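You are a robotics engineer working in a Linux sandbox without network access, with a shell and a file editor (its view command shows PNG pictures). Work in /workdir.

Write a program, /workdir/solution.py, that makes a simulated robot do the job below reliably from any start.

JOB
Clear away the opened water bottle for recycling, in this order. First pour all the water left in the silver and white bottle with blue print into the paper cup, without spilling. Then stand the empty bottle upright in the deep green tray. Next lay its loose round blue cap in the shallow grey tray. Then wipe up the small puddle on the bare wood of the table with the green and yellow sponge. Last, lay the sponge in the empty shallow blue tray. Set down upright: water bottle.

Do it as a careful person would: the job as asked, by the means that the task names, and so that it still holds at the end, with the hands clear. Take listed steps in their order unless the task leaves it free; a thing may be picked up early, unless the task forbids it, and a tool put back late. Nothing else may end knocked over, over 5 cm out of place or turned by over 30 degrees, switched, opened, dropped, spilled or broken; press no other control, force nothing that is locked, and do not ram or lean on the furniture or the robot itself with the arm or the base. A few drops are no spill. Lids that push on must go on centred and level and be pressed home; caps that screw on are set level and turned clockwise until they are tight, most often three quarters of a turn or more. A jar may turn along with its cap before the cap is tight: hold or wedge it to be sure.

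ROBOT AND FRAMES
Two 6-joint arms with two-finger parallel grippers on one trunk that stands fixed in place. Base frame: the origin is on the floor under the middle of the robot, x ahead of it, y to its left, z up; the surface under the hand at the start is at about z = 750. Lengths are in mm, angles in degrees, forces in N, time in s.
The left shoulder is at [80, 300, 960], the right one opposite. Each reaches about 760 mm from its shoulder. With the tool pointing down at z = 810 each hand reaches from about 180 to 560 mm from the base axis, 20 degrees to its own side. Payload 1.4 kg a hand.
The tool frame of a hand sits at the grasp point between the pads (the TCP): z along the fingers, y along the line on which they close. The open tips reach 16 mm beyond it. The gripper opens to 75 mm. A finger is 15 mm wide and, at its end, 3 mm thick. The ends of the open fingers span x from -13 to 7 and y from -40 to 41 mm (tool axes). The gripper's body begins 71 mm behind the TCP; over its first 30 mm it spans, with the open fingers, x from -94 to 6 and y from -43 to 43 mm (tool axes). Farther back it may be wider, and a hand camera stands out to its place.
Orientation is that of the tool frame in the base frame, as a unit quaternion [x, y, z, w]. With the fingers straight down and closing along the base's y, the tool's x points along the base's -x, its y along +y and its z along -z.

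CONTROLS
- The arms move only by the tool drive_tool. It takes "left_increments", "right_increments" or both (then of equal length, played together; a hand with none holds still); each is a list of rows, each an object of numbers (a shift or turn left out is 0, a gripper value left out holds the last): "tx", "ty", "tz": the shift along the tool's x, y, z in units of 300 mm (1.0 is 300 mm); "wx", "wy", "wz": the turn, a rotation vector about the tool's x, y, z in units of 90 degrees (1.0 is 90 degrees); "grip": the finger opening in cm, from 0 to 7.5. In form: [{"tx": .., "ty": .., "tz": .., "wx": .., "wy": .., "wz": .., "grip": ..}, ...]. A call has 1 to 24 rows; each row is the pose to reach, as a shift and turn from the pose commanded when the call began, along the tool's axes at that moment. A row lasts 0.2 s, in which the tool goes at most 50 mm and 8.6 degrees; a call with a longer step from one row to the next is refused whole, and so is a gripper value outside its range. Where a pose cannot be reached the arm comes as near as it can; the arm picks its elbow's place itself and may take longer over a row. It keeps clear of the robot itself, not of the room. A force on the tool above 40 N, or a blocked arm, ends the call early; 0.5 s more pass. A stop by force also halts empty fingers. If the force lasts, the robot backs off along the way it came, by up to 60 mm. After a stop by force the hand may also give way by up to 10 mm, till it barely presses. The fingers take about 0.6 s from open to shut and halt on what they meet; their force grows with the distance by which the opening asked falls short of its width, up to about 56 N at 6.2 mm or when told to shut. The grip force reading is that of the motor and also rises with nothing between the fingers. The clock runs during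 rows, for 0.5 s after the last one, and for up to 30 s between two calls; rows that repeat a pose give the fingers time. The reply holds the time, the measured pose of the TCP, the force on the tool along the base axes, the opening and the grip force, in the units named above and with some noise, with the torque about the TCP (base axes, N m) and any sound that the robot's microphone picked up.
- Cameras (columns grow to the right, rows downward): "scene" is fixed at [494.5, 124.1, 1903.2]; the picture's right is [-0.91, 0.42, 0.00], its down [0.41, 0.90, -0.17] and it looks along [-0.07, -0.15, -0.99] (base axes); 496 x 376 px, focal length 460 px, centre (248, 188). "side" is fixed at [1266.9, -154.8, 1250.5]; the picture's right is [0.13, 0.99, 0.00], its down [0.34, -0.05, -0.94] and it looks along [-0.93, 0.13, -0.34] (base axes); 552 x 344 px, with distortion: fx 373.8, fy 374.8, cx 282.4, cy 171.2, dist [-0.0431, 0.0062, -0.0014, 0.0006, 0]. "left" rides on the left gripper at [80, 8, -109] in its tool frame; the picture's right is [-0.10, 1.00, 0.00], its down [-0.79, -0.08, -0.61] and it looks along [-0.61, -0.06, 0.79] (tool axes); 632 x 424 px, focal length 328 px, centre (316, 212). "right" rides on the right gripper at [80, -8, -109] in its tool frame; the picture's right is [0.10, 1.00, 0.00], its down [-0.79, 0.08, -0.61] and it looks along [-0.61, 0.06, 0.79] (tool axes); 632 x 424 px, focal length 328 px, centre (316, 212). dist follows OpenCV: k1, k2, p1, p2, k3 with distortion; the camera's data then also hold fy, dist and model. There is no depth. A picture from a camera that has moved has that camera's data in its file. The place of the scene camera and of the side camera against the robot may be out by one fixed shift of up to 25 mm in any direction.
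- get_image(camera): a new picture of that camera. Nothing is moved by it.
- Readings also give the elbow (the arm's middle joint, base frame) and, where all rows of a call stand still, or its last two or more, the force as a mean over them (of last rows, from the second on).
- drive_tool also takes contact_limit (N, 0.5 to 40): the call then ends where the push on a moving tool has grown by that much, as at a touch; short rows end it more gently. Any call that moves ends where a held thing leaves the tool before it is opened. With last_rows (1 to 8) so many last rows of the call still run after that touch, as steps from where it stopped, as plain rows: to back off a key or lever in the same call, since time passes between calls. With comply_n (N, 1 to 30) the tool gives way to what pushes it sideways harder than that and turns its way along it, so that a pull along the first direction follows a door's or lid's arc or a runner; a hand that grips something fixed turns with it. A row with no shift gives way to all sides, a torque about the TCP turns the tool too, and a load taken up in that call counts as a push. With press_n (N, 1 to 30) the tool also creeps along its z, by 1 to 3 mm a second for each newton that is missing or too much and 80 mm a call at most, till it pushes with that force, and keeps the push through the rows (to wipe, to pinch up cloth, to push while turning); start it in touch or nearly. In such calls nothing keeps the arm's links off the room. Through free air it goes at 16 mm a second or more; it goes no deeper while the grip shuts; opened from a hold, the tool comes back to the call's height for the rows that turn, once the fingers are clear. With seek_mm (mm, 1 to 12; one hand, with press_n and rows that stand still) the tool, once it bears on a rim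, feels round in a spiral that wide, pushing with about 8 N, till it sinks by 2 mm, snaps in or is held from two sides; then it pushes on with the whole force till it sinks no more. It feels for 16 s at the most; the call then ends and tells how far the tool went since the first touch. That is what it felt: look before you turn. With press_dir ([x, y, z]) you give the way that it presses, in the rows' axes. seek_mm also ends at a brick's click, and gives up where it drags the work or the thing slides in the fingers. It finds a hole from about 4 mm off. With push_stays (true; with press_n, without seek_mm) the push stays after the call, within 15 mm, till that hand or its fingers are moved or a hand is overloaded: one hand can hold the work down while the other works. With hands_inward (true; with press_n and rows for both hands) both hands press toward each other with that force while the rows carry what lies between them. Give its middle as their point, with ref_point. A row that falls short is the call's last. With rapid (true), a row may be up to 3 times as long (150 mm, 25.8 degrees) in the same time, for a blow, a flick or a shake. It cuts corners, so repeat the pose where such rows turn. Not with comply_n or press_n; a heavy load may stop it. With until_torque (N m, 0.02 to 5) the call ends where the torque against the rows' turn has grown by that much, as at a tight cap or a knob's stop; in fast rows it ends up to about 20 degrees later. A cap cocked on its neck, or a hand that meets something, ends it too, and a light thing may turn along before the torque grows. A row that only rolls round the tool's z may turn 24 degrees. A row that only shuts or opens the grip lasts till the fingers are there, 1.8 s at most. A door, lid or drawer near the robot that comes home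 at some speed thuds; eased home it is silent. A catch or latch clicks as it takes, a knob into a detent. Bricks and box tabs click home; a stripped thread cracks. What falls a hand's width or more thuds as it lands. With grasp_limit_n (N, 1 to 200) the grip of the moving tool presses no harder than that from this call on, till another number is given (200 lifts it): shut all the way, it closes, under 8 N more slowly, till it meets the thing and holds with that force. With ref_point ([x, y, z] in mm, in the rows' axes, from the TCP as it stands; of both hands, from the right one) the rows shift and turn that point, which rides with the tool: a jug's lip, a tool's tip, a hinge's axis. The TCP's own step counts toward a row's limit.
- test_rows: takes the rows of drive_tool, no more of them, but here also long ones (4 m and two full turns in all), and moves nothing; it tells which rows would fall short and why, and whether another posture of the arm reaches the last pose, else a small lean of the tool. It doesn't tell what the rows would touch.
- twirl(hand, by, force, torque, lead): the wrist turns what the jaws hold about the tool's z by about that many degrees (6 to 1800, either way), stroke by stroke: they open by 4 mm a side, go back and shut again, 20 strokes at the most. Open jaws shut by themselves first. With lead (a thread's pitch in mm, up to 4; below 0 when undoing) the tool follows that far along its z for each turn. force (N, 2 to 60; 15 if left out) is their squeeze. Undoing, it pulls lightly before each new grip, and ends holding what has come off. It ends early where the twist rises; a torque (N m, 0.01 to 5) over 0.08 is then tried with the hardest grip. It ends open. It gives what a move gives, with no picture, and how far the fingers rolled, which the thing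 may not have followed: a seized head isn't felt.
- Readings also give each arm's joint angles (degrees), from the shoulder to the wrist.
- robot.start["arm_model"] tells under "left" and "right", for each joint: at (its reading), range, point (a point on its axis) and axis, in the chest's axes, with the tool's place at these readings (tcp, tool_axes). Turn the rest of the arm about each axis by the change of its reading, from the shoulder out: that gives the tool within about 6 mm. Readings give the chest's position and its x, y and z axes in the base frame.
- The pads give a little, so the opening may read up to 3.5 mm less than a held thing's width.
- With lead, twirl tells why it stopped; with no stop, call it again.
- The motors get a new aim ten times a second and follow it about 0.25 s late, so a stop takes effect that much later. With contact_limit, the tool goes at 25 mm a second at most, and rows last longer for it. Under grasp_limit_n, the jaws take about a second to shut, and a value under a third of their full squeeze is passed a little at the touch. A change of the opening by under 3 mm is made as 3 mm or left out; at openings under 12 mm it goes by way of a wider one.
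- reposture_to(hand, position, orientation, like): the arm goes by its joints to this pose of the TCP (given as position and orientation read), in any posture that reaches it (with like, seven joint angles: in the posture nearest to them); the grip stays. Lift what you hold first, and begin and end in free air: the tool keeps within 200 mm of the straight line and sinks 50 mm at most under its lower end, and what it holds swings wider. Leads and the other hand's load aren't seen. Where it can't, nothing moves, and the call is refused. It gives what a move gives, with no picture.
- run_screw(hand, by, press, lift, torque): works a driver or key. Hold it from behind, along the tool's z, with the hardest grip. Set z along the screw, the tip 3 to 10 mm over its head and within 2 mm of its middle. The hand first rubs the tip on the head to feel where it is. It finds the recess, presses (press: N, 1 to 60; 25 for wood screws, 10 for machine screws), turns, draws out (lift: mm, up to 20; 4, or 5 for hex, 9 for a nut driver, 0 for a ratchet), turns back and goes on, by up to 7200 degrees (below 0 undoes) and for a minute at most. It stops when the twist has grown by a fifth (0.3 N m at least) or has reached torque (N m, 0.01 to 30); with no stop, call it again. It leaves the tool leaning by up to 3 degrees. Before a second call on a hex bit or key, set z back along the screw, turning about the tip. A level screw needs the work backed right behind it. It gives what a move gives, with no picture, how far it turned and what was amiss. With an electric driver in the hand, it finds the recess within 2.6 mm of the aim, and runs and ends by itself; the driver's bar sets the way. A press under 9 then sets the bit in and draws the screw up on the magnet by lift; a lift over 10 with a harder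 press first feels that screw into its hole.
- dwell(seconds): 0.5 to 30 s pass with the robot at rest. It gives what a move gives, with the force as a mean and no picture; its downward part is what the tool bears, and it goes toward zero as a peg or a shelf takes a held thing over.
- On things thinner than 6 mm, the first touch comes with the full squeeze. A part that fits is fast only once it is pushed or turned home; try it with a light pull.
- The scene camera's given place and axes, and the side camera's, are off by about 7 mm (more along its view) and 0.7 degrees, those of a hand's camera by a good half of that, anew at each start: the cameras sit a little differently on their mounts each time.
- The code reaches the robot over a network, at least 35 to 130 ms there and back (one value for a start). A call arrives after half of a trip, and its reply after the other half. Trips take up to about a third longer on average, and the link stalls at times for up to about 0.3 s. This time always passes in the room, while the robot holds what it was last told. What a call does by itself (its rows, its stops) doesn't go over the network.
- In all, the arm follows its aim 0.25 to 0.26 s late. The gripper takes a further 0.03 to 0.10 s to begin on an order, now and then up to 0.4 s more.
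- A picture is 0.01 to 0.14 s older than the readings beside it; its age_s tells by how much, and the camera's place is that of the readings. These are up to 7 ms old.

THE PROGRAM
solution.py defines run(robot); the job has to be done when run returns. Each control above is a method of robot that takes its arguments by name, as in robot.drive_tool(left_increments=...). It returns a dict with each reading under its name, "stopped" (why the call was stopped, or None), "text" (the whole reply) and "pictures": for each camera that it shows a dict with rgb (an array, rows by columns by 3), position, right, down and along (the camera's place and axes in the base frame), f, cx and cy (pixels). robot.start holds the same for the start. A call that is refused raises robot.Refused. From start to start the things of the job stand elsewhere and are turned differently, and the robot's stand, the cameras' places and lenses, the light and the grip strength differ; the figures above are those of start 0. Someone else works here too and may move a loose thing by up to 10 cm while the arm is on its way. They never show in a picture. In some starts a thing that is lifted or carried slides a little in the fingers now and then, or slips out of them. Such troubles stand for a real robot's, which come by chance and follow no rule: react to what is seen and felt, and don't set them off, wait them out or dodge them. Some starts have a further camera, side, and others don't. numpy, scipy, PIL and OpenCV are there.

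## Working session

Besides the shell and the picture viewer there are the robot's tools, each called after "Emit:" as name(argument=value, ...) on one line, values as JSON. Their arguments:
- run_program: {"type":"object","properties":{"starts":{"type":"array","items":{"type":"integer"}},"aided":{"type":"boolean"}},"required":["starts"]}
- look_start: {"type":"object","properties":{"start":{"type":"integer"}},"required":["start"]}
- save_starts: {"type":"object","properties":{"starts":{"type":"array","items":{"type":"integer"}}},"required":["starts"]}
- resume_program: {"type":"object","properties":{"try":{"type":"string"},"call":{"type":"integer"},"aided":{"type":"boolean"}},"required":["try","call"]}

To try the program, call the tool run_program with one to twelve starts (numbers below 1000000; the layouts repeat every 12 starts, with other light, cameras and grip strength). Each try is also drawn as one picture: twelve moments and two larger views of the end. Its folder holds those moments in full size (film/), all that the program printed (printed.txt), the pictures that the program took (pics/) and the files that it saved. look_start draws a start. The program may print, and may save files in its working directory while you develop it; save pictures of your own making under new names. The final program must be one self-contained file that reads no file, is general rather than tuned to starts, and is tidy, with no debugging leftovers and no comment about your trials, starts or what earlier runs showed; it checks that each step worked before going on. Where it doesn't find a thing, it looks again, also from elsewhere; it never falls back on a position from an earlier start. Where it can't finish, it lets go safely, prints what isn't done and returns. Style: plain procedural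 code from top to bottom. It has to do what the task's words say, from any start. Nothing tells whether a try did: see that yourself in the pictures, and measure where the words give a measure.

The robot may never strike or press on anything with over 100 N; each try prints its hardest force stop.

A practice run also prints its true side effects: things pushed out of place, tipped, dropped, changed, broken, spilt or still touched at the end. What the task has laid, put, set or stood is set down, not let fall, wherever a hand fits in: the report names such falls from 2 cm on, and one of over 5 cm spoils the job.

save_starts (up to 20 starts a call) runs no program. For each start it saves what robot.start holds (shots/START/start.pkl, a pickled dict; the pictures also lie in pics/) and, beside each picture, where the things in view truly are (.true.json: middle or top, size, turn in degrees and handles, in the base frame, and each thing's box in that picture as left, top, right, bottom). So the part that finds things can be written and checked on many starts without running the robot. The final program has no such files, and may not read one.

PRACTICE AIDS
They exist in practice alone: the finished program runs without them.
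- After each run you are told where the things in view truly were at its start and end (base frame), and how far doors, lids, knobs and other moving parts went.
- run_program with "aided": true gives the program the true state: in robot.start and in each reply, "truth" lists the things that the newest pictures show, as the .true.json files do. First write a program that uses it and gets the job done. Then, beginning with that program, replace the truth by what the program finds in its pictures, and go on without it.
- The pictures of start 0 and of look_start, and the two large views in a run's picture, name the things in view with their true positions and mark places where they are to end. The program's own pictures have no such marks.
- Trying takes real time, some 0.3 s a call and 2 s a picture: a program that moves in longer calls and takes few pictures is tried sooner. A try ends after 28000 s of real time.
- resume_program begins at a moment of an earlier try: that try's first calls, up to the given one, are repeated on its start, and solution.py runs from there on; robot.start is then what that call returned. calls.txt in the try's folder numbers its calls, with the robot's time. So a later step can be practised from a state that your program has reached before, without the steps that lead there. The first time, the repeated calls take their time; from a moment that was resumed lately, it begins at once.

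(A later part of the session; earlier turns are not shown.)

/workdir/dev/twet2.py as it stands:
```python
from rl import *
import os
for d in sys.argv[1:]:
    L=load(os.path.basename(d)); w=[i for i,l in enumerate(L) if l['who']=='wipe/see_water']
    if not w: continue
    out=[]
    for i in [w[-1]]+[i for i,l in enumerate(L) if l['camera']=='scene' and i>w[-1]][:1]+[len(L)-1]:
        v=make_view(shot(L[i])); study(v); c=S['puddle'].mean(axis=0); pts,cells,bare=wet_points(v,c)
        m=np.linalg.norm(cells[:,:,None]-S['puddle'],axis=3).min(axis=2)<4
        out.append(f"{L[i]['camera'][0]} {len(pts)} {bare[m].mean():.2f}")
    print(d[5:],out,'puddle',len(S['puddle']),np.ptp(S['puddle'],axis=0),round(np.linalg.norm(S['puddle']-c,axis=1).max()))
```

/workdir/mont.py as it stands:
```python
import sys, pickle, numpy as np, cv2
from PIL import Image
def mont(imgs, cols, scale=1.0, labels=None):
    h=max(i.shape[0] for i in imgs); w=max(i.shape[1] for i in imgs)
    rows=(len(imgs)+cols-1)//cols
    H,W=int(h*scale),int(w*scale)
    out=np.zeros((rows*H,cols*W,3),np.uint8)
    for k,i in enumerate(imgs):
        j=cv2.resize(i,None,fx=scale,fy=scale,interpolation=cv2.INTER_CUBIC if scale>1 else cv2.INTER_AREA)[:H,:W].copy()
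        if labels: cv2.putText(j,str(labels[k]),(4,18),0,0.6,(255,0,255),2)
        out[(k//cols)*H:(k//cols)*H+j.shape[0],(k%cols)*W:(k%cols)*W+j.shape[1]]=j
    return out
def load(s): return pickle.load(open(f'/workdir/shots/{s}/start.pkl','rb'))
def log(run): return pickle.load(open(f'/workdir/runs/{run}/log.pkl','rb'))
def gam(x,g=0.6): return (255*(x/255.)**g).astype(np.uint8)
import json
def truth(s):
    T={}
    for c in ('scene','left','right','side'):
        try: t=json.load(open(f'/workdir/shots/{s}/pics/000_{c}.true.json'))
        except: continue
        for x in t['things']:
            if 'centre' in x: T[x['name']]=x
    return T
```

```bash
cd /workdir && cat dev/wrap.py dev/drill.py dev/rep.py dev/rl.py dev/tov.py dev/sim.py dev/simcase.py; ./py dev/rep.py runs/011*
```

```text
# ---- development logging
import pickle as _pk, time as _tm, traceback as _tb
class _Log:
    n=0
    def append(s,x):
        with open('log.pkl','ab') as f: _pk.dump(x,f)
        s.n+=1
    def __len__(s): return s.n
_RESUME=None; _SEAT=False
_LOG=_Log(); _T={}; _N=[0]; _OUT=[]; _EXTRA=False
np.set_printoptions(linewidth=220,suppress=True,precision=1)
def _p(*a):
    with open('dev.txt','a') as f: f.write(' '.join(str(x) for x in a)+'\n')
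_print=print
def print(*a): _p('***',*a); _print('call',_N[0],*[str(x)[:140] for x in a])
def _who():
    return '/'.join(f.name for f in _tb.extract_stack() if f.name in _SHOW)
_SHOW='bear_down release confirm check_water clear_hands prepare pour stand_bottle lay_cap wipe lay_sponge fetch find search home_in set_down check_in wipe_over see_water creep travel withdraw park stays check_load put_aside'.split()
class _Robot:
    def __init__(s,r): s.r=r; s.start=r.start; s.Refused=r.Refused
    def __getattr__(s,k):
        def f(**a):
            _N[0]+=1; r=getattr(s.r,k)(**a)
            if r.get('truth'): _T.update({t['name']:{**t,'n':_N[0]} for t in r['truth'] if 'centre' in t})
            if k=='drive_tool':
                h='left' if 'left_increments' in a else 'right'
                x=[l for l in r['text'].split('\n') if any(w in l for w in ('sound','hear','slid','slip'))]
                if r['stopped'] or x: _p('   !',_N[0],h,(r['stopped'] or '')[:170],*x)
            return r
        return f
_snap,_study,_drive,_grip,_run,_wet=snap,study,drive,grip,run,wet_points
def snap(camera,tag=''):
    s=_snap(camera); pic=dict(s[1]); pic['rgb']=cv2.imencode('.png',pic['rgb'])[1]
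    _LOG.append({'n':_N[0],'who':_who()+tag,'camera':camera,'pic':pic,'readings':{k:v for k,v in S['readings'].items() if k not in('pictures','text','truth')},'truth':dict(_T),
      'S':_pk.loads(_pk.dumps({k:v for k,v in S.items() if k not in('robot','readings')}))})
    return s
def study(view,wanted=(),everywhere=False):
    old=dict(S['places']); c=view['camera']; sh=S['shift'].get(c,0)*1
    f=_study(view,wanted,everywhere)
    mv=[f'MOVED {n}{(S["places"][n]-old[n])}' for n in old if n in S['places'] and apart(old[n],S['places'][n])>12]
    _p('  look',len(_LOG)-1,_who(),c,'+'.join(wanted) if len(wanted)<4 else 'all','->',','.join(n[:5] for n in f),'MISS' if set(wanted)-set(f) else '',*(('d',S['shift'][c]-sh,'tilt',S['tilt'][c]) if c!='scene' else ()),*mv)
    return f
def wet_points(view,centre):
    r=_wet(view,centre); _p('  wet',view['camera'],len(r[0]),round(float(r[2][np.linalg.norm(r[1]-centre,axis=2)<45].mean()),2),*((r[0].mean(axis=0),np.ptp(r[0],axis=0)) if len(r[0]) else ())); return r
def drive(hand,path,**o):
    try: _drive(hand,path,**o)
    finally:
        p,R=pose(hand); r=S['readings']; _p(' go',_N[0],_who(),hand,len(path),'t',r['time_s'],'at',p,'err',p-path[-1][0],round(np.linalg.norm(turn_between(R,path[-1][1])),1),'F',r[hand+'_wrist_force'],'w',opening(hand),r[hand+'_finger_force'])
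        if _EXTRA and S['held'][hand] and len(path)>4 and 'wipe_over' in _who():
            snap(hand,'+x'); _p('  xpic',len(_LOG)-1)
        if _SEAT and _who().startswith(('lay_sponge/creep','lay_sponge/release')): snap(hand,'+x'); _p('   T',*[(n[:6],_T[n]['centre']) for n in ('sponge','blue card tray') if n in _T])
        if _EXTRA and _who()=='pour' and len(path)>4: snap('right','+x')
def grip(hand,width,force=200):
    _grip(hand,width,force); _p(' grip',_N[0],hand,width,'->',opening(hand),S['readings'][hand+'_finger_force'])
_tint=cup_tint
def cup_tint():
    r=_tint(); _p('  tint',r); return r
_follow=follow_load
def follow_load(hand):
    r=_follow(hand); H0=S['marks'][hand][2]; H=S['hold'][hand]; _p('  load',len(_LOG)-1,_who(),S['held'][hand],r,round(S['alike'],2),H[0]-H0[0],turn_between(H0[1],H[1])); return r
def run(robot):
    try:
        if _RESUME:
            import base64; S.update({'marks':{},'taken':{},**_pk.loads(base64.b64decode(_RESUME[0])),'robot':_Robot(robot),'readings':robot.start}); exec(_RESUME[1],globals())
        else: _run(_Robot(robot))
    except Exception: _p(_tb.format_exc()); _print(_tb.format_exc()[-600:])
    finally:
        try: snap('scene')
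        except Exception: pass

# ---- practice drills: stale beliefs and dropped loads
_DRILL={(579,146):('pour','cup',(-30,-70)),(443,144):('take the bottle','bottle',(-20,75)),(547,147):('reach the green tray','green tray',(40,80)),
 (442,3):('take the cap','cap',(60,-20)),(513,222):('reach the grey tray','grey tray',(-20,70)),(421,177):('take the sponge','sponge',(-20,70)),
 (449,90):('reach the blue tray','blue tray',(0,80)),(420,127):('lay_cap/find/travel','cap',0),(482,174):('wipe/wipe_over/travel','sponge',0),
 (530,165):('lay_sponge/find/travel','sponge',0),(555,178):('pour/fetch','bottle',0)}
_D=[None]
def _fire(key):
    if _D[0] is None and 'water can' in _T: _D[0]=_DRILL.get(tuple(int(v) for v in _T['water can']['centre'][:2]),())
    if _D[0] and _D[0][0]==key:
        _,name,d=_D[0]
        if d==0:
            h=[h for h in SIDE if S['held'][h]==name]
            if not h: return
            send(h[0],[{'grip':7.2 if name!='cap' else 5}]*2); send(h[0],[{'grip':4.4 if name=='sponge' else 0}]*2)
        else: S['places'][name]=S['places'][name]+[*d,0]
        _D[0]=(); print('DRILL',key,name,d)
_choose,_study2,_drive2=choose,study,drive
def choose(hand,options,ignore,what,width=None):
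    r=_choose(hand,options,ignore,what,width)
    if what!='pour': _fire(what)
    return r
def study(*a,**k):
    r=_study2(*a,**k)
    if _who()=='pour': _fire('pour')
    return r
def drive(hand,path):
    _drive2(hand,path)
    if _who()!='pour': _fire(_who())
from rl import *
import os,re
ims=[];lab=[]
for d in sys.argv[1:]:
    L=load(os.path.basename(d)); txt=open(d+'/dev.txt').read().split('\n'); print('==',d[5:])
    print('  wet',[' '.join(l.split()[1:4]) for l in txt if l.startswith('  wet')], 'strokes',sum('wipe_over/travel' in l for l in txt))
    last={}; out=[]
    for l in txt:
        m=re.match(r'  load (\d+) (\S+) (\w+) (\w+) (\S+) \[(.*?)\] \[(.*?)\]',l)
        if m:
            v=np.array((m[6]+' '+m[7]).split(),float)
            if abs(v-last.get(m[3],0)).max()>3.5 or m[4]!='True': out.append(f"{m[1]} {m[2]} {m[5]} {v.round().astype(int).tolist()}".replace(', ',',')); last[m[3]]=v
            last['min'+m[3]]=min(last.get('min'+m[3],1),float(m[5]))
    print('  load',out,'min',last.get('minbottle'),last.get('minsponge'))
    for l in txt:
        if 'MOVED' in l or l.startswith('   !') or l.startswith('***') or ('MISS' in l and 'green tray ->' not in l): print('  ',re.sub(r' d \[.*?\] tilt \[.*?\]','',l)[:150])
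    pos={}
    for i,l in enumerate(L):
        for n in CUTS:
            if TN[n] in l['truth']:
                t=l['truth'][TN[n]]; c=np.array(t['centre'])
                if n in pos and ('tray' in n or n=='cup' or l['S']['held']=={'left':None,'right':None} and 'check_in' not in l['who'] and l['n']-t['n']<=1 and l['n']-pos[n][1]<12) and np.linalg.norm(c-pos[n][0])>2.5: print('   true move',n,c-pos[n][0],'at',i,l['who'],'since call',pos[n][1],'to',t['n'])
                pos[n]=c,t['n']
    w=[l for l in L if l['who']=='wipe/see_water']
    if w: ims.append(shot(w[-1])[1]['rgb']); lab.append(d[-3:])
if ims: save(ims,3 if len(ims)<7 else 4,.7 if len(ims)<7 else .6,lab)
"""replay of logged looks"""
import pickle,sys,glob,gt
from mont import mont,gam,Image
exec(''.join(open(f'/workdir/dev/{f}.py').read() for f in ('p1_geometry','p2_vision','p3_steps')))
np.set_printoptions(linewidth=220,suppress=True,precision=1)
TN={'bottle':'water can','cup':'paper cup','cap':'water can cap','sponge':'sponge','green tray':'green dice tray','grey tray':'grey plate tray','blue tray':'blue card tray'}
def tplace(T,n):
    t=T[TN[n]]; return np.array([*t['centre'][:2],0 if not symmetry(n) else gt.syaw(t) if n=='sponge' else t['yaw']+90 if n=='blue tray' else t['yaw']])
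def load(start):
    f=open(sorted(glob.glob(f'/workdir/runs/{start}/log.pkl' if '_' in str(start) else f'/workdir/runs/*_start{start}/log.pkl'))[-1],'rb'); L=[]
    while f.peek(1): x=pickle.load(f); L+=x if isinstance(x,list) else [x]
    return L
def shot(l):
    S.clear(); S.update(pickle.loads(pickle.dumps(l['S']))); S['readings']=l['readings']; pic=dict(l['pic']); pic['rgb']=cv2.imdecode(pic['rgb'],1)
    S['doubt']={k:(v if np.ndim(v) else np.array([7*v,v*(.5 if v==1 else 1)])) for k,v in S['doubt'].items()}
    return l['camera'],pic,l['readings']
def dots(im,px,k=1,col=(255,0,255)):
    for u in (px+.5)*k-.5: cv2.circle(im,(int(u[0]*16),int(u[1]*16)),10,col,-1,cv2.LINE_AA,4)
def overlay(view,rgb,names,k=1):
    im=cv2.resize(rgb,None,fx=k,fy=k,interpolation=cv2.INTER_CUBIC) if k!=1 else rgb.copy()
    for n in names:
        F=frame_of(n,S['places'][n]) if 'frame_of' in globals() else frame_at(S['places'][n]); rows,sh=outline(view,n,F)
        if len(rows): dots(im,project(view,carry(F,rows[:,:3])),k)
    return im
def save(ims,cols,k=1,lab=None): Image.fromarray(mont(ims,cols,k,lab)).save('/workdir/pics/t.png')
if __name__=='__main__':
    ims=[];lab=[]
    for a in sys.argv[3:]:
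        s,ii=a.split(':'); L=load(s)
        for i in ii.split(','): l=L[int(i)]; ims.append(gam(shot(l)[1]['rgb'],.85)); lab.append(f'{s}:{i} '+l['who'][-28:])
    save(ims,int(sys.argv[1]),float(sys.argv[2]),lab)
from rl import *
ims=[];lab=[]
for a in sys.argv[3:]:
    s,ii=a.split(':'); L=load(s)
    for i in ii.split(','):
        l=L[int(i)]; sh=shot(l); v=make_view(sh); f=study(v,[n for n in sys.argv[2].split(',') if n]); ims.append(overlay(v,gam(sh[1]['rgb'],.85),f)); lab.append(f'{s}:{i} '+l['who'][-28:])
save(ims,int(sys.argv[1]),1 if int(sys.argv[1])<3 else .7,lab)
"""kinematic dry run with perfect sight"""
import sys,pickle,time
from mont import log
exec(''.join(open(f'/workdir/dev/{f}.py').read() for f in ('p1_geometry','p2_vision','p3_steps')))
import gt,tvis
np.set_printoptions(linewidth=220,suppress=True,precision=1)
import os
if not os.path.exists('/workdir/dev/layouts.pkl'):
    pickle.dump([({n:tvis.tplace(log(f'005_start{s+12}')[-1][4],n) for n in CUTS},log(f'005_start{s+12}')[0][3]) for s in range(12)],open('/workdir/dev/layouts.pkl','wb'))
LAY=pickle.load(open('/workdir/dev/layouts.pkl','rb'))
PUD=[(550,-174),(550,-76),(502,-131),(552,-177),(549,-72),(550,-130),(549,-174),(499,-126),(547,-80),(501,-125),(547,-76),(502,-76)]
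class Fake:
    class Refused(Exception): pass
    def __init__(s,r): s.start=s.r=dict(r); s.rows=0; s.gap={}; s.room=99
    def dwell(s,seconds): return s.r
    def drive_tool(s,**a):
        h='left' if 'left_increments' in a else 'right'; r=dict(s.r); p=np.array(r[h+'_position']); R=Rotation.from_quat(r[h+'_orientation']).as_matrix(); q,Q=p,R; path=[]
        for row in a[h+'_increments']:
            n=p+R@[300*row.get(k,0) for k in('tx','ty','tz')]; N=R@spin([90*row.get(k,0) for k in('wx','wy','wz')])
            if np.linalg.norm(n-q)>50 or np.linalg.norm(turn_between(Q,N))>8.6: raise s.Refused('step')
            q,Q=n,N; s.rows+=1; path.append((q,Q))
            if 'grip' in row: r[h+'_grip_width']=row['grip']*10 or (61.4 if h=='left' else 38.6)
        r[h+'_finger_force']=9; r[h+'_position']=q; r[h+'_orientation']=Rotation.from_matrix(Q).as_quat(); r['stopped']=None; s.r=r
        import traceback; st=[f.name for f in traceback.extract_stack()]; step=st[st.index('attempt')+1] if 'attempt' in st else 'end'
        ign={'lay_cap':('cap','grey tray'),'wipe':('sponge',),'lay_sponge':('blue tray',),'pour':('bottle',),'stand_bottle':('bottle','green tray')}.get(step,()) if 'travel' not in st else ()
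        g=free_room(h,path,ign+('table',)).min(); k=step+('T' if 'travel' in st else ''); s.gap[k]=min(s.gap.get(k,99),g); s.room=min(s.room,joint_room(h,path))
        if S['held'][h]=='bottle' and 'travel' in st: s.gap['tilt']=max(s.gap.get('tilt',0),max(np.degrees(np.arccos(min(1,(R@S['hold'][h][1].T)[2,2]))) for p,R in path))
        return r
def look(c,*w,everywhere=False): return list(S['places'])
def snap(c): return None
def make_view(s): return None
def study(*a): return []
def find_mount(*a): S['places']=S['places'] or {k:v.copy() for k,v in PL.items()}
def note_puddle(c): S['puddle']=shell([(0,36,36,36)])[:,:2]+PU; return True
def wet_points(v,c): return np.zeros((0,2)),S['puddle'][None],np.ones((1,36),bool)
_wl=strokes_over
def strokes_over(w):
    r=_wl(w); S['cover']=np.max([k[2] for k in r],axis=0).min(); return r
def note_load(h): pass
def cup_tint(): return None
_lg=let_go
def follow_load(h): return True
rng=np.random.default_rng(int(sys.argv[2]) if len(sys.argv)>2 else 0)
for s in range(12):
    PL={k:v.astype(float) for k,v in LAY[s][0].items()}; PU=np.array(PUD[s]); note=''
    while sys.argv[1]!='0':
        n=rng.choice(list(CUTS)); a=rng.uniform(0,6.3); p=PL[n]+[*(rng.uniform(40,100)*np.array([np.cos(a),np.sin(a)])),0]; rad=lambda n:np.hypot(*CUTS[n][-1][1:3]) if symmetry(n) else max(c[1] for c in CUTS[n])
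        if 350<p[0]<620 and all(apart(p,PL[m])>rad(n)+rad(m)+10 for m in CUTS if m!=n) and apart(p,PU)>rad(n)+40: PL[n]=p; note=f'{n}{p[:2]}'; break
    S.clear(); r=Fake(LAY[s][1]); t=time.time(); run(r)
    print(s,note,'rows',r.rows,'room',round(r.room),{k:round(v) for k,v in r.gap.items() if v<25},'cover',round(S.get('cover',0),2),round(time.time()-t))
import sys
src=open('/workdir/dev/sim.py').read(); exec(src[:src.index("rng=np.random")])
s=int(sys.argv[1]); PL={k:v.astype(float) for k,v in LAY[s][0].items()}; PU=np.array(PUD[s]); PL[sys.argv[2]][:2]=float(sys.argv[3]),float(sys.argv[4])
print(PL)
_ch=choose
def choose(hand,options,ignore,what,width=None):
    try: r=_ch(hand,options,ignore,what,width); print(what,'ok',r[0] if what.startswith('take') else r if what=='pour' else ''); return r
    except RuntimeError:
        print(what,sorted([(round(joint_room(hand,p)),round(free_room(hand,p,ignore,width).min()),c if np.ndim(cost)==0 and not isinstance(c,tuple) or what=='pour' else '') for c,cost,p in options],key=lambda r:-min(r[:2]))[:5],S['hold'][hand][0]); raise SystemExit
r=Fake(LAY[s][1]); run(r)
== 011_start120
  wet ['scene 170 1.0'] strokes 0
  load [] min 0.81 None
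   *** DRILL pour cup (-30, -70)
     look 20 pour/stays right cup -> cap MISS
     look 21 pour/stays scene cup -> spong,green,grey ,blue  MISS
   *** pour: the cup is not in sight
     look 22 pour/search scene cup -> spong,green,grey ,blue  MISS
     look 23 pour/search scene cup -> spong,green,grey ,blue  MISS
     look 24 pour/search right cup -> spong,cap,blue ,grey  MISS
     look 25 pour/search right cup -> cap,green MISS
     look 26 pour/search right cup -> spong,blue ,grey  MISS
   *** pour: the cup is nowhere to be seen
     look 27 pour/search scene cup -> spong,green,grey ,blue  MISS
     look 28 pour/search scene cup -> spong,green,grey ,blue  MISS
     look 29 pour/search right cup -> spong,cap,blue ,grey  MISS
     look 30 pour/search right cup -> cap,green MISS
     look 31 pour/search right cup -> spong,blue ,grey  MISS
   *** pour: the cup is nowhere to be seen
     look 32 pour/search scene cup -> spong,green,grey ,blue  MISS
     look 33 pour/search scene cup -> spong,green,grey ,blue  MISS
     look 34 pour/search right cup -> spong,cap,blue ,grey  MISS
     look 35 pour/search right cup -> cap,green MISS
     look 36 pour/search right cup -> spong,blue ,grey  MISS
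   *** pour: the cup is nowhere to be seen
     look 37 pour/search scene cup -> spong,green,grey ,blue  MISS
     look 38 pour/search scene cup -> spong,green,grey ,blue  MISS
     look 39 pour/search right cup -> spong,cap,blue ,grey  MISS
     look 40 pour/search right cup -> cap,green MISS
     look 41 pour/search right cup -> spong,blue ,grey  MISS
   *** pour: the cup is nowhere to be seen
   *** Not done: pour, stand_bottle, lay_cap, wipe, lay_sponge, confirm
   true move cup [-64. -51. -19.] at 19 pour/check_load since call 46 to 49
== 011_start121
  wet ['scene 258 1.0', 'right 349 0.81', 'scene 300 1.0', 'right 0 0.87', 'scene 0 1.0'] strokes 4
  load ['62 wipe/fetch/check_load 0.65 [-1,0,4,0,1,0]'] min 0.77 0.51
   *** DRILL take the bottle bottle (-20, 75)
   *** pour: no clear way for the left hand
     look 12 pour/search scene cup -> bottl,cup,spong,cap,green,grey ,blue   MOVED bottle[ 21.8 -74.7  -0. ]
     look 80 confirm scene sponge+blue tray -> bottl,cup,spong,cap,green,grey  MISS
   *** All done.
   true move blue tray [2. 3. 0.] at 77 lay_sponge/check_in since call 254 to 275
== 011_start122
  wet ['scene 330 0.99', 'right 433 0.94', 'scene 353 0.99', 'right 0 0.86', 'scene 0 1.0'] strokes 4
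  load ['24 pour/check_load 0.71 [4,0,0,1,4,1]', '69 lay_sponge/fetch 0.51 [-2,0,4,0,1,0]'] min 0.68 0.44
   *** DRILL reach the green tray green tray (40, 80)
     look 40 stand_bottle/stays scene green tray -> cup,cap,spong,green,blue ,grey   MOVED green tray[-35.8 -80.4  -3.7]
   *** stand_bottle: the green tray has been moved
     look 77 lay_sponge/check_in right sponge+blue tray -> spong MISS
   *** All done.
   true move blue tray [ 0. -7.  0.] at 77 lay_sponge/check_in since call 254 to 275
== 011_start123
  wet ['scene 355 1.0', 'right 273 0.94', 'scene 393 1.0', 'right 0 0.97', 'scene 0 1.0'] strokes 4
  load ['71 lay_sponge/fetch 0.5 [-3,-1,6,1,-1,0]'] min 0.58 0.47
   *** DRILL take the cap cap (60, -20)
     look 44 lay_cap/fetch/stays right cap -> spong MISS
     look 45 lay_cap/fetch/stays right cap -> spong MISS
     look 46 lay_cap/fetch/home_in/stays right cap ->  MISS
     look 47 lay_cap/fetch/home_in/stays right cap ->  MISS
   *** lay_cap: the cap is no longer in sight
     look 49 lay_cap/fetch/find right cap -> cap,cup,grey   MOVED cap[-58.   20.1   0. ]
     look 82 confirm scene sponge+blue tray -> bottl,cup,spong,cap,green,grey  MISS
   *** All done.
== 011_start124
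  wet ['scene 313 1.0', 'right 414 0.88', 'scene 356 1.0', 'right 0 0.92', 'scene 0 1.0'] strokes 4
  load ['101 lay_sponge/check_load 0.47 [-2,0,4,0,-1,-1]'] min 0.74 0.45
     look 17 pour/fetch/home_in/stays left bottle ->  MISS
     look 18 pour/fetch/home_in/stays left bottle ->  MISS
   *** pour: the bottle is no longer in sight
     look 27 pour/fetch/home_in/stays left bottle ->  MISS
     look 28 pour/fetch/home_in/stays left bottle ->  MISS
   *** pour: the bottle is no longer in sight
   *** DRILL reach the grey tray grey tray (-20, 70)
     look 72 lay_cap/stays right grey tray ->  MISS
     look 73 lay_cap/home_in/stays right grey tray ->  MISS
     look 74 lay_cap/home_in/stays right grey tray ->  MISS
   *** lay_cap: the grey tray is no longer in sight
     look 76 lay_cap/find right grey tray -> grey   MOVED grey tray[ 19.  -67.4  -0.1]
     look 107 confirm scene sponge+blue tray -> cup,spong,cap,green,grey  MISS
   *** All done.
   true move blue tray [ 1. -5.  0.] at 102 lay_sponge/check_in since call 329 to 351
== 011_start125
  wet ['scene 193 0.91', 'right 331 0.89', 'scene 233 0.94', 'right 0 0.84', 'scene 0 0.94'] strokes 4
  load ['20 pour/fetch/check_load 0.39 [-2,0,5,3,-5,1]', '23 pour/check_load 0.47 [0,0,0,0,0,0]', '72 wipe/check_load 0.54 [-1,-1,4,0,-1,1]'] min 0.39 0.45
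   *** DRILL take the sponge sponge (-20, 70)
     look 58 wipe/fetch/stays right sponge ->  MISS
     look 59 wipe/fetch/stays right sponge ->  MISS
     look 60 wipe/fetch/home_in/stays right sponge ->  MISS
     look 61 wipe/fetch/home_in/stays right sponge ->  MISS
   *** wipe: the sponge is no longer in sight
     look 63 wipe/fetch/find right sponge -> spong,cap,blue ,grey   MOVED sponge[ 20.3 -71.7  -0.2]
   *** lay_sponge: no room or reach to reach the blue tray
     look 88 confirm scene sponge+blue tray -> bottl,cup,cap,spong,green,grey  MISS
   *** All done.
== 011_start126
  wet ['scene 247 1.0', 'right 325 0.91', 'scene 337 1.0', 'right 0 0.89', 'scene 0 1.0'] strokes 4
  load ['18 pour/fetch/check_load 0.36 [0,0,0,0,0,0]', '19 pour/fetch/check_load 0.36 [0,0,0,0,0,0]', '21 pour/fetch 0.34 [0,0,0,0,0,0]', '22 pour/fetch 0.35 [0,0,0,0,0,0]', '86 wipe/check_load 0.53 [-2,-1,5,0,0,1]'] min 0.34 0.52
   *** pour: the bottle has shifted too far in the fingers
     look 29 pour/fetch/home_in/stays left bottle ->  MISS
     look 30 pour/fetch/home_in/stays left bottle ->  MISS
   *** pour: the bottle is no longer in sight
     look 31 pour/search scene cup -> bottl,cup,cap,spong,green,grey ,blue   MOVED bottle[11.3  4.6 -0. ]
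     look 33 pour/fetch/find left bottle -> bottl,cup,cap,spong,blue   MOVED bottle[-11.9  -1.9   0. ]
     look 40 pour/fetch/home_in/stays left bottle ->  MISS
   *** DRILL reach the blue tray blue tray (0, 80)
     look 93 lay_sponge/stays right blue tray ->  MISS
     look 94 lay_sponge/home_in/stays right blue tray ->  MISS
     look 95 lay_sponge/home_in/stays right blue tray ->  MISS
   *** lay_sponge: the blue tray is no longer in sight
     look 98 lay_sponge/find right blue tray -> cap,blue ,grey   MOVED blue tray[ -1.  -78.6  -0.7]
     look 107 confirm scene sponge+blue tray -> bottl,cup,cap,spong,green,grey  MISS
   *** All done.
   true move blue tray [4. 3. 0.] at 104 lay_sponge/check_in since call 339 to 361
== 011_start127
  wet ['scene 295 1.0', 'right 383 0.87', 'scene 373 1.0', 'right 0 0.87', 'scene 0 1.0'] strokes 4
  load ['70 wipe/check_load 0.46 [-1,0,5,0,-1,1]'] min 0.82 0.42
     look 45 lay_cap/fetch/find scene  -> bottl,cup,cap,spong,green,grey ,blue   MOVED bottle[ -1.4 -13.6   0. ]
      ! 146 right  heard: thud
   *** DRILL lay_cap/find/travel cap 0
   *** lay_cap: the cap slipped out of the fingers
     look 52 lay_cap/fetch/find right cap -> cap,blue ,grey   MOVED cap[-72.    0.9  -0. ]
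      ! 213 right stopped in row 2 (right hand): the held thing left the tool; the commanded pose is now the measured one
     look 83 confirm scene sponge+blue tray -> bottl,cup,cap,spong,green,grey  MISS
   *** All done.
== 011_start128
  wet ['scene 254 0.97', 'right 402 0.88', 'scene 272 0.98', 'right 475 1.0', 'scene 235 0.96', 'right 273 0.92', 'scene 140 0.98', 'right 268 1.0', 'scene 124 0.96', 'right 266 0.91', 'scene 148 0.98', 'right 261 1.0', 'scene 122 0.95', 'right 0 0.93', 'scene 0 0.98', 'right 0 1.0', 'scene 0 0.95'] strokes 6
  load ['70 wipe/fetch/check_load 0.38 [-2,1,4,0,0,-1]'] min 0.75 0.36
   *** DRILL wipe/wipe_over/travel sponge 0
   *** wipe: the sponge slipped out of the fingers
   *** wipe: no clear way for the right hand
     look 98 confirm scene sponge+blue tray -> bottl,cup,cap,spong,green,grey  MISS
   *** All done.
   true move sponge [ 138. -115. -127.] at 64 wipe/fetch/find since call 199 to 206
   true move blue tray [ 0. -4.  0.] at 95 lay_sponge/check_in since call 305 to 325
== 011_start129
  wet ['scene 180 0.99', 'right 237 0.9', 'scene 250 0.97', 'right 0 0.93', 'scene 0 0.97'] strokes 4
  load ['63 lay_sponge/fetch 0.5 [-3,0,4,0,0,0]'] min 0.73 0.5
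   *** DRILL lay_sponge/find/travel sponge 0
   *** lay_sponge: the sponge slipped out of the fingers
     look 67 lay_sponge/fetch/find right sponge -> spong,blue ,grey   MOVED sponge[  6.8 132.8  48.2]
      ! 258 right stopped in row 2 (right hand): the held thing left the tool; the commanded pose is now the measured one
     look 82 confirm scene sponge+blue tray -> bottl,cup,cap,spong,green,grey  MISS
   *** All done.
   true move blue tray [ 1. -3.  0.] at 79 lay_sponge/check_in since call 272 to 294
== 011_start130
  wet ['scene 275 1.0', 'right 372 0.85', 'scene 329 1.0', 'right 0 0.85', 'scene 0 1.0'] strokes 4
  load ['19 pour/fetch/check_load 0.23 [0,0,0,0,0,0]', '20 pour/fetch/check_load 0.26 [0,0,0,0,0,0]', '22 pour/fetch 0.21 [0,0,0,0,0,0]', '23 pour/fetch 0.21 [0,0,0,0,0,0]', '71 wipe/fetch/check_load 0.51 [-2,0,4,0,1,-1]'] min 0.21 0.43
   *** DRILL pour/fetch bottle 0
   *** pour: the bottle has shifted too far in the fingers
     look 24 pour/fetch/find scene  -> bottl,cup,cap,spong,green,grey ,blue   MOVED bottle[-26.4  13.5   0. ]
     look 88 confirm scene sponge+blue tray -> bottl,cup,cap,spong,green,grey  MISS
   *** All done.
   true move blue tray [3. 5. 0.] at 85 lay_sponge/check_in since call 300 to 322
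```

```bash
cd /workdir && rm -f pics/t.png && ./py dev/rl.py 3 0.75 011_start124:15,16,17,26,27,36 011_start126:28,29,40 && grep -n "look 1[2-9] \|look 2[0-9] \|look 3[0-9] \| go .*home_in" runs/011_start124/dev.txt | head -70 | cut -c1-200
```

```text
19:  look 12 pour/fetch/stays left bottle -> bottl  d [-0.8  4.8  2. ] tilt [ 1.2 -2.6 -1.9]
20: go 23 pour/fetch/home_in/creep left 1 t 29.8 at [426.7 257.8 877.7] err [-3.9  1.7 -4. ] 0.7 F [-1.7, 1.2, -2.2] w 75.0 0.0
21: go 24 pour/fetch/home_in/creep left 1 t 30.5 at [437.6 252.9 881. ] err [ 0.9 -0.4  2.7] 0.4 F [-3.2, 1.5, 1.6] w 75.0 0.1
22: go 25 pour/fetch/home_in/creep left 1 t 31.3 at [441.7 250.5 872.8] err [-1.1  0.  -2.1] 0.2 F [-2.6, 1.3, 2.0] w 75.0 0.1
23: go 26 pour/fetch/home_in/creep left 1 t 32.0 at [449.9 247.1 874.2] err [ 0.9 -0.6  2.7] 0.5 F [-3.3, 2.2, 4.0] w 75.0 0.0
24:  look 13 pour/fetch/home_in/stays left bottle -> bottl  d [-3.6  0.1 -3.1] tilt [ 2.  -2.5 -1.9]
25: go 28 pour/fetch/home_in/creep left 1 t 33.0 at [452.1 247.5 871.7] err [ 0.5 -0.1  0.2] 0.4 F [-2.3, 0.4, 1.5] w 75.0 0.0
26:  look 14 pour/fetch/home_in/stays left bottle -> bottl  d [-2.6 -0.9 -1.9] tilt [ 2.3 -2.4 -1.9]
27: go 30 pour/fetch/home_in/creep left 1 t 34.0 at [452.4 248.6 870.4] err [-1.   0.4 -1.1] 0.5 F [-1.4, -0.5, -0.9] w 75.0 0.0
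28:  look 15 pour/fetch/home_in/stays left bottle -> bottl  d [-0.5 -0.2 -0.6] tilt [ 2.5 -2.4 -1.9]
29: go 32 pour/fetch/home_in/creep left 1 t 35.0 at [458.7 247.5 868.7] err [-0.3 -0.2  0.8] 0.7 F [-4.7, -0.1, 1.9] w 75.0 0.0
30: go 33 pour/fetch/home_in/creep left 1 t 35.7 at [465.6 246.3 864.3] err [-0.5 -0.5 -1.9] 0.3 F [-2.7, 0.9, 2.1] w 75.0 0.0
31: go 34 pour/fetch/home_in/creep left 1 t 36.5 at [475.7 245.8 867. ] err [ 2.5 -0.2  2.5] 0.4 F [-1.2, -1.1, -0.7] w 75.0 0.1
32: go 35 pour/fetch/home_in/creep left 1 t 37.2 at [478.8 245.3 861.7] err [-1.5  0.3 -1.1] 0.3 F [-3.1, 0.2, 1.3] w 75.0 0.0
33:  look 16 pour/fetch/home_in/stays left bottle -> bottl  d [ 0.1 -1.1 -1.6] tilt [ 3.  -2.4 -1.9]
34: go 37 pour/fetch/home_in/creep left 1 t 38.2 at [485.8 243.6 859.7] err [-0.1 -0.6  1.2] 0.2 F [-4.6, 1.5, 2.7] w 75.0 0.1
35: go 38 pour/fetch/home_in/creep left 1 t 38.9 at [491.9 244.1 853.3] err [-0.8  0.5 -3.5] 0.3 F [-3.9, 0.1, 2.7] w 75.0 0.1
36: go 39 pour/fetch/home_in/creep left 1 t 39.7 at [501.  243.6 859.1] err [1.5 0.7 4.1] 0.7 F [-4.0, 0.1, 0.5] w 75.0 0.0
37: go 40 pour/fetch/home_in/creep left 1 t 40.4 at [505.8 242.2 853.2] err [-0.5 -0.  -0.1] 0.2 F [-3.6, 0.0, 2.2] w 75.0 0.1
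38: go 41 pour/fetch/home_in/creep left 1 t 41.1 at [513.  241.2 851.9] err [-0.1 -0.3  0.3] 0.1 F [-3.6, -0.2, 2.8] w 75.0 0.0
39: go 42 pour/fetch/home_in/creep left 1 t 41.9 at [520.4 240.2 849.3] err [ 0.5 -0.7 -0.6] 0.1 F [-3.2, 0.2, 2.3] w 75.0 0.1
40:  look 17 pour/fetch/home_in/stays left bottle ->  MISS d [0. 0. 0.] tilt [ 3.  -2.4 -1.9]
41:  look 18 pour/fetch/home_in/stays left bottle ->  MISS d [0. 0. 0.] tilt [ 3.  -2.4 -1.9]
44:  look 19 pour/search scene cup -> bottl,cup,cap,spong,blue ,grey  
45:  look 20 pour/fetch/find scene  -> bottl,cup,cap,spong,blue ,grey  
47:  look 21 pour/fetch/find left bottle -> bottl,cup,cap  d [ 3.3 -9.9  5.7] tilt [ 2.  -2.5 -2. ]
49:  look 22 pour/fetch/stays left bottle -> bottl  d [0.4 6.7 0.8] tilt [ 2.  -2.6 -1.8]
50: go 52 pour/fetch/home_in/creep left 1 t 53.8 at [421.6 260.5 873.6] err [-3.5  2.  -3.7] 0.6 F [-2.9, 0.9, 1.8] w 75.0 0.1
51: go 53 pour/fetch/home_in/creep left 1 t 54.5 at [430.7 255.4 876.4] err [-0.   0.1  0.6] 0.2 F [-2.6, 0.9, 2.2] w 75.0 0.1
52: go 54 pour/fetch/home_in/creep left 1 t 55.3 at [436.9 251.8 874.8] err [ 0.6 -0.3  0.4] 0.2 F [-1.4, 0.2, 3.2] w 75.0 0.1
53: go 55 pour/fetch/home_in/creep left 1 t 56.0 at [440.2 248.9 873.2] err [-1.8 -0.1  0.3] 0.2 F [-3.5, 2.2, 2.2] w 75.0 0.2
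54: go 56 pour/fetch/home_in/creep left 1 t 56.8 at [447.1 245.9 871.7] err [-0.5 -0.   0.2] 0.2 F [-3.1, 1.5, 2.7] w 75.0 0.2
55:  look 23 pour/fetch/home_in/stays left bottle -> bottl  d [-2.2  1.8 -2.4] tilt [ 2.7 -2.5 -1.8]
56: go 58 pour/fetch/home_in/creep left 1 t 57.7 at [450.7 244.  871.6] err [ 1.4 -0.5  0.2] 0.3 F [-0.8, 0.9, -2.4] w 75.0 0.1
57:  look 24 pour/fetch/home_in/stays left bottle -> bottl  d [-3.4  0.2 -2.5] tilt [ 2.5 -2.3 -1.8]
58: go 60 pour/fetch/home_in/creep left 1 t 58.7 at [451.8 243.6 871.9] err [ 0.1 -0.8  0.4] 0.3 F [-2.1, -0.1, 1.4] w 75.0 0.0
59:  look 25 pour/fetch/home_in/stays left bottle -> bottl  d [-0.1 -1.3  0.5] tilt [ 2.7 -2.3 -1.8]
60: go 62 pour/fetch/home_in/creep left 1 t 59.7 at [457.3 242.6 869.2] err [-1.2  0.1 -0.8] 0.3 F [-2.2, -0.3, 2.5] w 75.0 0.1
61: go 63 pour/fetch/home_in/creep left 1 t 60.5 at [466.1 243.3 869.9] err [1.1 1.  2.3] 0.3 F [-5.0, -0.6, 3.1] w 75.0 0.0
62: go 64 pour/fetch/home_in/creep left 1 t 61.2 at [471.2 242.3 863.6] err [-0.4  0.1 -1.7] 0.3 F [-3.7, -0.7, 2.3] w 75.0 0.0
63: go 65 pour/fetch/home_in/creep left 1 t 61.9 at [479.  240.6 866.3] err [ 0.8 -1.4  3.5] 0.6 F [-2.4, -0.8, 1.7] w 75.0 0.0
64: go 66 pour/fetch/home_in/creep left 1 t 62.7 at [478.4 241.7 862.2] err [ 0.2 -0.3 -0.7] 0.2 F [-2.9, -0.2, 2.4] w 75.0 0.1
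65:  look 26 pour/fetch/home_in/stays left bottle -> bottl  d [-0.2 -0.7 -2. ] tilt [ 3.  -2.3 -1.8]
66: go 68 pour/fetch/home_in/creep left 1 t 63.7 at [484.6 240.4 858.9] err [-0.4 -0.4  0.4] 0.2 F [-4.5, 1.3, 3.6] w 75.0 0.0
67: go 69 pour/fetch/home_in/creep left 1 t 64.4 at [493.  239.9 857.5] err [ 1.4 -0.2  0.8] 0.4 F [-4.0, 0.2, 2.8] w 75.0 0.1
68: go 70 pour/fetch/home_in/creep left 1 t 65.2 at [498.4 239.4 855.9] err [ 0.2 -0.   0.9] 0.2 F [-4.2, 0.1, 2.3] w 75.0 0.0
69: go 71 pour/fetch/home_in/creep left 1 t 65.9 at [504.1 238.7 851.9] err [-0.7 -0.2 -1.4] 0.2 F [-3.1, -0.7, 1.0] w 75.0 0.0
70: go 72 pour/fetch/home_in/creep left 1 t 66.7 at [512.  238.3 852.6] err [0.6 0.2 1. ] 0.1 F [-4.8, 0.5, 2.4] w 75.0 0.0
71: go 73 pour/fetch/home_in/creep left 1 t 67.4 at [517.  236.9 849.8] err [-1.  -0.6 -0. ] 0.1 F [-3.0, -0.9, 1.5] w 75.0 0.1
72:  look 27 pour/fetch/home_in/stays left bottle ->  MISS d [0. 0. 0.] tilt [ 3.  -2.3 -1.8]
73:  look 28 pour/fetch/home_in/stays left bottle ->  MISS d [0. 0. 0.] tilt [ 3.  -2.3 -1.8]
76:  look 29 pour/search scene cup -> bottl,cup,cap,spong,blue ,grey  
77:  look 30 pour/fetch/find scene  -> bottl,cup,cap,spong,blue ,grey  
79:  look 31 pour/fetch/find left bottle -> bottl,cup,cap  d [ 5.  -7.7  6.6] tilt [ 2.2 -2.6 -1.9]
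81:  look 32 pour/fetch/stays left bottle -> bottl  d [ 0.2  6.5 -0.3] tilt [ 2.  -2.6 -1.7]
82: go 83 pour/fetch/home_in/creep left 1 t 79.5 at [421.8 257.5 871.2] err [-4.7  2.5 -5.7] 1.0 F [-2.2, 1.0, 4.3] w 75.0 0.1
83: go 84 pour/fetch/home_in/creep left 2 t 80.5 at [434.4 251.7 876.6] err [0.9 0.2 1.5] 0.6 F [-2.5, 1.6, 1.4] w 75.0 0.0
84: go 85 pour/fetch/home_in/creep left 1 t 81.2 at [440.8 249.1 874.8] err [0.3 0.9 1.5] 0.2 F [-2.6, 2.4, 2.7] w 75.0 0.0
85: go 86 pour/fetch/home_in/creep left 1 t 82.0 at [446.6 245.  870.1] err [-0.9  0.3 -1.3] 0.4 F [-4.1, 2.3, 1.4] w 75.0 0.1
86:  look 33 pour/fetch/home_in/stays left bottle -> bottl  d [-2.3  1.5 -2.5] tilt [ 2.5 -2.5 -1.7]
87: go 88 pour/fetch/home_in/creep left 1 t 82.9 at [451.1 243.2 872.7] err [ 1.9 -0.5  1.2] 0.5 F [-0.9, 1.3, 2.6] w 75.0 0.0
88:  look 34 pour/fetch/home_in/stays left bottle -> bottl  d [-2.9  0.5 -2.3] tilt [ 2.6 -2.3 -1.7]
89: go 90 pour/fetch/home_in/creep left 1 t 84.0 at [451.  243.4 870. ] err [-0.2  0.2 -1.5] 0.3 F [-1.4, 1.3, -2.4] w 75.0 0.0
90:  look 35 pour/fetch/home_in/stays left bottle -> bottl  d [ 3.8 -1.2  3.2] tilt [ 2.  -2.6 -1.7]
91: go 92 pour/fetch/home_in/creep left 1 t 85.1 at [451.5 243.1 873.5] err [ 3.1 -1.1  2. ] 0.7 F [2.0, -0.4, 0.6] w 75.0 0.0
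92: go 93 pour/fetch/home_in/creep left 1 t 85.9 at [448.1 244.4 870.1] err [-0.3  0.3 -1.4] 0.2 F [2.1, -1.1, -1.7] w 75.0 0.0
93:  look 36 pour/fetch/home_in/stays left bottle -> bottl  d [-2.4  0.1 -1.9] tilt [ 2.2 -2.4 -1.7]
94: go 95 pour/fetch/home_in/creep left 1 t 86.8 at [451.2 243.6 870.5] err [-2.1 -0.2  3.8] 0.5 F [-2.3, 0.3, 1.1] w 75.0 0.0
95: go 96 pour/fetch/home_in/creep left 1 t 87.6 at [458.5 242.7 862.5] err [-2.5 -0.1 -2.9] 0.4 F [-2.3, 0.2, 1.5] w 75.0 0.0
96: go 97 pour/fetch/home_in/creep left 1 t 88.3 at [470.6 241.2 868.2] err [ 1.8 -0.5  4.1] 0.5 F [-2.4, -0.3, 1.5] w 75.0 0.1
```

View /workdir/pics/t.png

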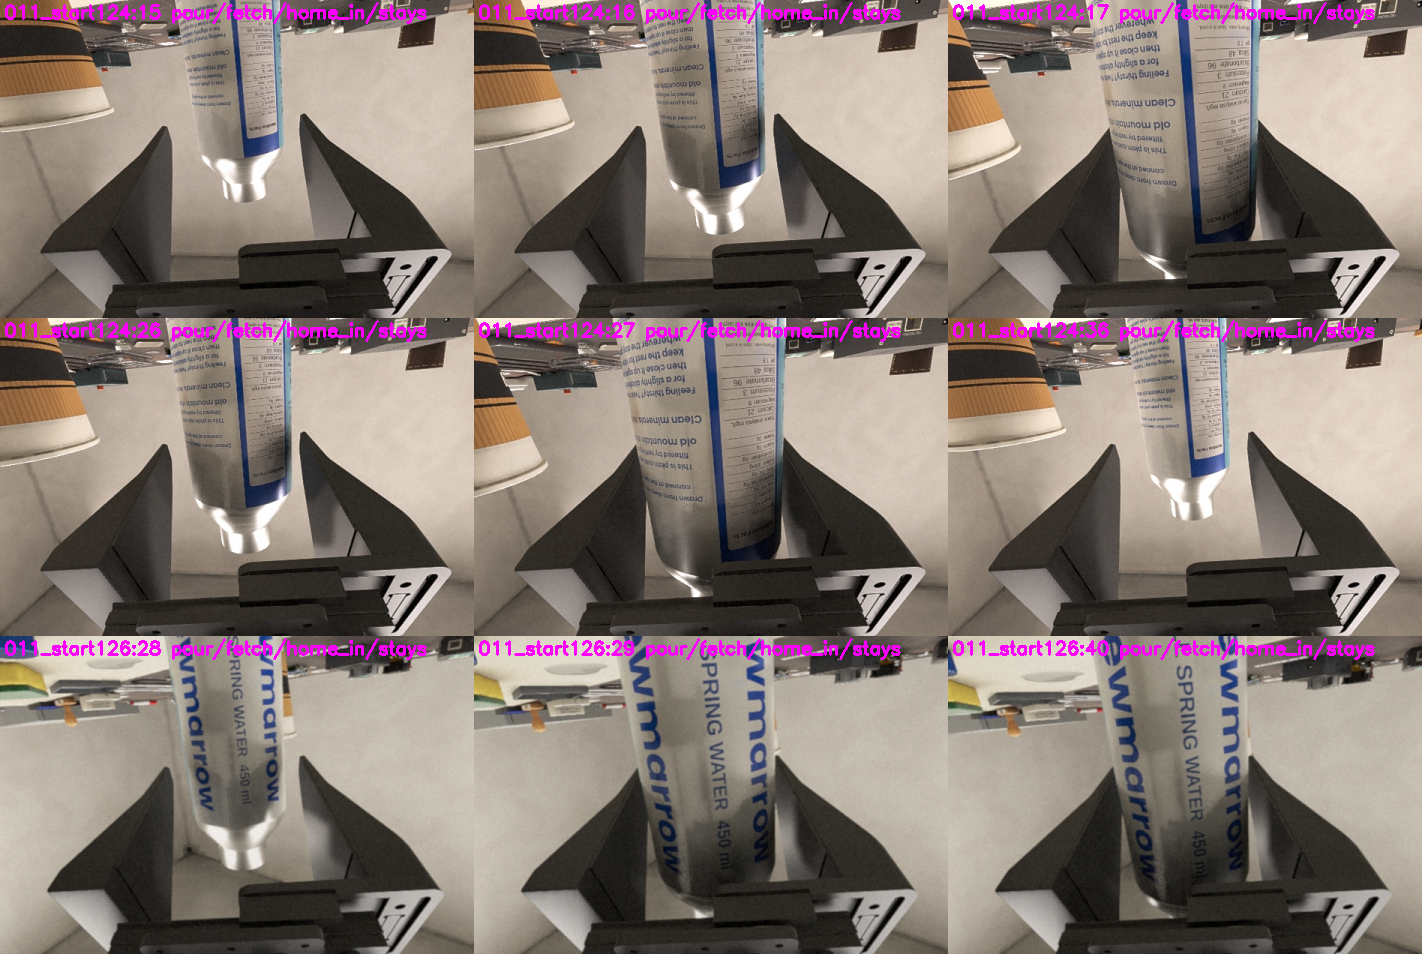

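```bash
cd /workdir && rm -f pics/t.png && ./py dev/rl.py 4 0.55 011_start126:16,17,18,21 011_start125:18,19,20,23 011_start130:17,18,19,22 011_start120:16,18,19,20 && ./py dev/twet2.py runs/011* 2>&1 | tail -12; grep -v " go " runs/011_start126/dev.txt | sed -n 17,32p | cut -c1-170; grep " go \|look\|load" runs/011_start120/dev.txt | sed -n 38,56p | cut -c1-170
```

```text
011_start121 ['s 0 1.00', 's 0 1.00', 's 0 1.00'] puddle 258 [74. 82.] 44
011_start122 ['s 0 0.98', 's 0 0.98', 's 0 0.98'] puddle 330 [76. 86.] 46
011_start123 ['s 0 1.00', 's 0 1.00', 's 0 1.00'] puddle 355 [74. 86.] 47
011_start124 ['s 0 1.00', 's 0 1.00', 's 0 1.00'] puddle 313 [74. 86.] 45
011_start125 ['s 0 0.99', 's 0 0.99', 's 0 0.98'] puddle 193 [72. 66.] 48
011_start126 ['s 0 1.00', 's 0 1.00', 's 0 1.00'] puddle 247 [74. 86.] 46
011_start127 ['s 0 1.00', 's 0 1.00', 's 0 1.00'] puddle 295 [72. 84.] 44
011_start128 ['s 0 0.85', 's 0 0.86', 's 0 0.90'] puddle 254 [72. 90.] 50
011_start129 ['s 0 0.96', 's 0 0.96', 's 0 0.96'] puddle 180 [70. 82.] 50
011_start130 ['s 0 1.00', 's 0 1.00', 's 0 1.00'] puddle 275 [76. 84.] 45
  load 18 pour/fetch/check_load bottle False 0.36 [0. 0. 0.] [0. 0. 0.]
  load 19 pour/fetch/check_load bottle False 0.36 [0. 0. 0.] [0. 0. 0.]
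*** pour: the bottle has shifted too far in the fingers
  look 20 pour/search scene cup -> cup,cap,spong,green,grey ,blue  
  load 21 pour/fetch bottle False 0.34 [0. 0. 0.] [0. 0. 0.]
  load 22 pour/fetch bottle False 0.35 [0. 0. 0.] [0. 0. 0.]
 grip 61 left 75.0 -> 75.0 0.0
 grip 67 left 75.0 -> 75.0 0.1
  look 23 pour/fetch/find scene  -> bottl,cup,cap,spong,green,grey ,blue  
  look 24 pour/fetch/find left bottle -> bottl,cup,cap,spong  d [-7.1 -6.8  5.1] tilt [ 2.3  1.4 -1.3]
  look 25 pour/fetch/stays left bottle -> bottl  d [ 4.4  3.3 -3.3] tilt [ 3.2  1.4 -1.2]
  look 26 pour/fetch/home_in/stays left bottle -> bottl  d [-1.3  1.3 -0.8] tilt [ 3.6  1.5 -1.2]
  look 27 pour/fetch/home_in/stays left bottle -> bottl  d [ 0.  -0.2  0.2] tilt [ 3.6  1.5 -1.2]
  look 28 pour/fetch/home_in/stays left bottle -> bottl  d [-0.1  0.4 -0.7] tilt [ 3.4  1.6 -1.2]
  look 29 pour/fetch/home_in/stays left bottle ->  MISS d [0. 0. 0.] tilt [ 3.4  1.6 -1.2]
  look 30 pour/fetch/home_in/stays left bottle ->  MISS d [0. 0. 0.] tilt [ 3.4  1.6 -1.2]
  load 17 pour/fetch/check_load bottle True 0.85 [0. 0. 0.] [0. 0. 0.]
  look 18 pour scene  -> cup,cap,spong,green,grey ,blue  
 go 47 pour/travel right 23 t 55.2 at [ 338.5 -275.6  987.4] err [ 0.6 -3.4  2.4] 1.1 F [0.5, -0.6, 2.2] w 74.9 0.0
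 go 48 pour/travel left 22 t 60.2 at [494.8  39.9 921.3] err [ 1.4 -2.   9.6] 1.6 F [-4.6, -0.8, -1.0] w 60.5 56.3
  load 19 pour/check_load bottle True 0.81 [0. 0. 0.] [0. 0. 0.]
 go 50 pour left 1 t 61.7 at [493.5  41.5 912.3] err [ 0.1 -0.4  0.6] 0.3 F [-7.7, 1.3, 0.1] w 60.5 55.7
  look 20 pour/stays right cup -> cap MISS d [-3.6  0.1 -1.4] tilt [-1.   0.3 -2.3]
  look 21 pour/stays scene cup -> spong,green,grey ,blue  MISS
 go 53 pour left 1 t 63.5 at [493.5  41.5 912.5] err [ 0.1 -0.4  0.8] 0.2 F [-2.9, -0.2, 0.0] w 60.5 55.9
  look 22 pour/search scene cup -> spong,green,grey ,blue  MISS
 go 57 pour/search/park/travel left 51 t 76.3 at [ 285.7  677.4 1040.5] err [  7.1  -1.1 -19.2] 2.7 F [2.0, 4.0, 0.0] w 59.7 51.3
 go 58 pour/search/park/travel right 22 t 81.3 at [ 177.3 -492.8 1018.8] err [ 7.2 -2.3 -1.2] 1.4 F [1.0, -1.0, 0.6] w 74.9 0.0
  look 23 pour/search scene cup -> spong,green,grey ,blue  MISS
 go 60 pour/search/travel right 11 t 84.9 at [ 288.4 -301.1 1028.8] err [-1.7 -1.1 -1.2] 1.3 F [-1.3, -1.4, -1.7] w 74.9 0.1
  look 24 pour/search right cup -> spong,cap,blue ,grey  MISS d [ 3.  -1.2  0.6] tilt [-1.  -0.1 -2.4]
 go 62 pour/search/travel right 8 t 88.6 at [ 302.8  -78.9 1032.6] err [-2.5  0.3  2.6] 0.3 F [-1.6, -2.7, -0.7] w 74.9 0.0
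  look 25 pour/search right cup -> cap,green MISS d [ 3.7 -0.3 -1.5] tilt [-1.4  0.3 -2.5]
 go 64 pour/search/travel right 12 t 93.1 at [ 319.9 -418.3 1027.9] err [ 6.   0.  -2.1] 1.0 F [-0.4, -0.3, -0.6] w 74.9 0.0
  look 26 pour/search right cup -> spong,blue ,grey  MISS d [-0.7  4.7  1.9] tilt [-0.9  0.4 -2.5]
```

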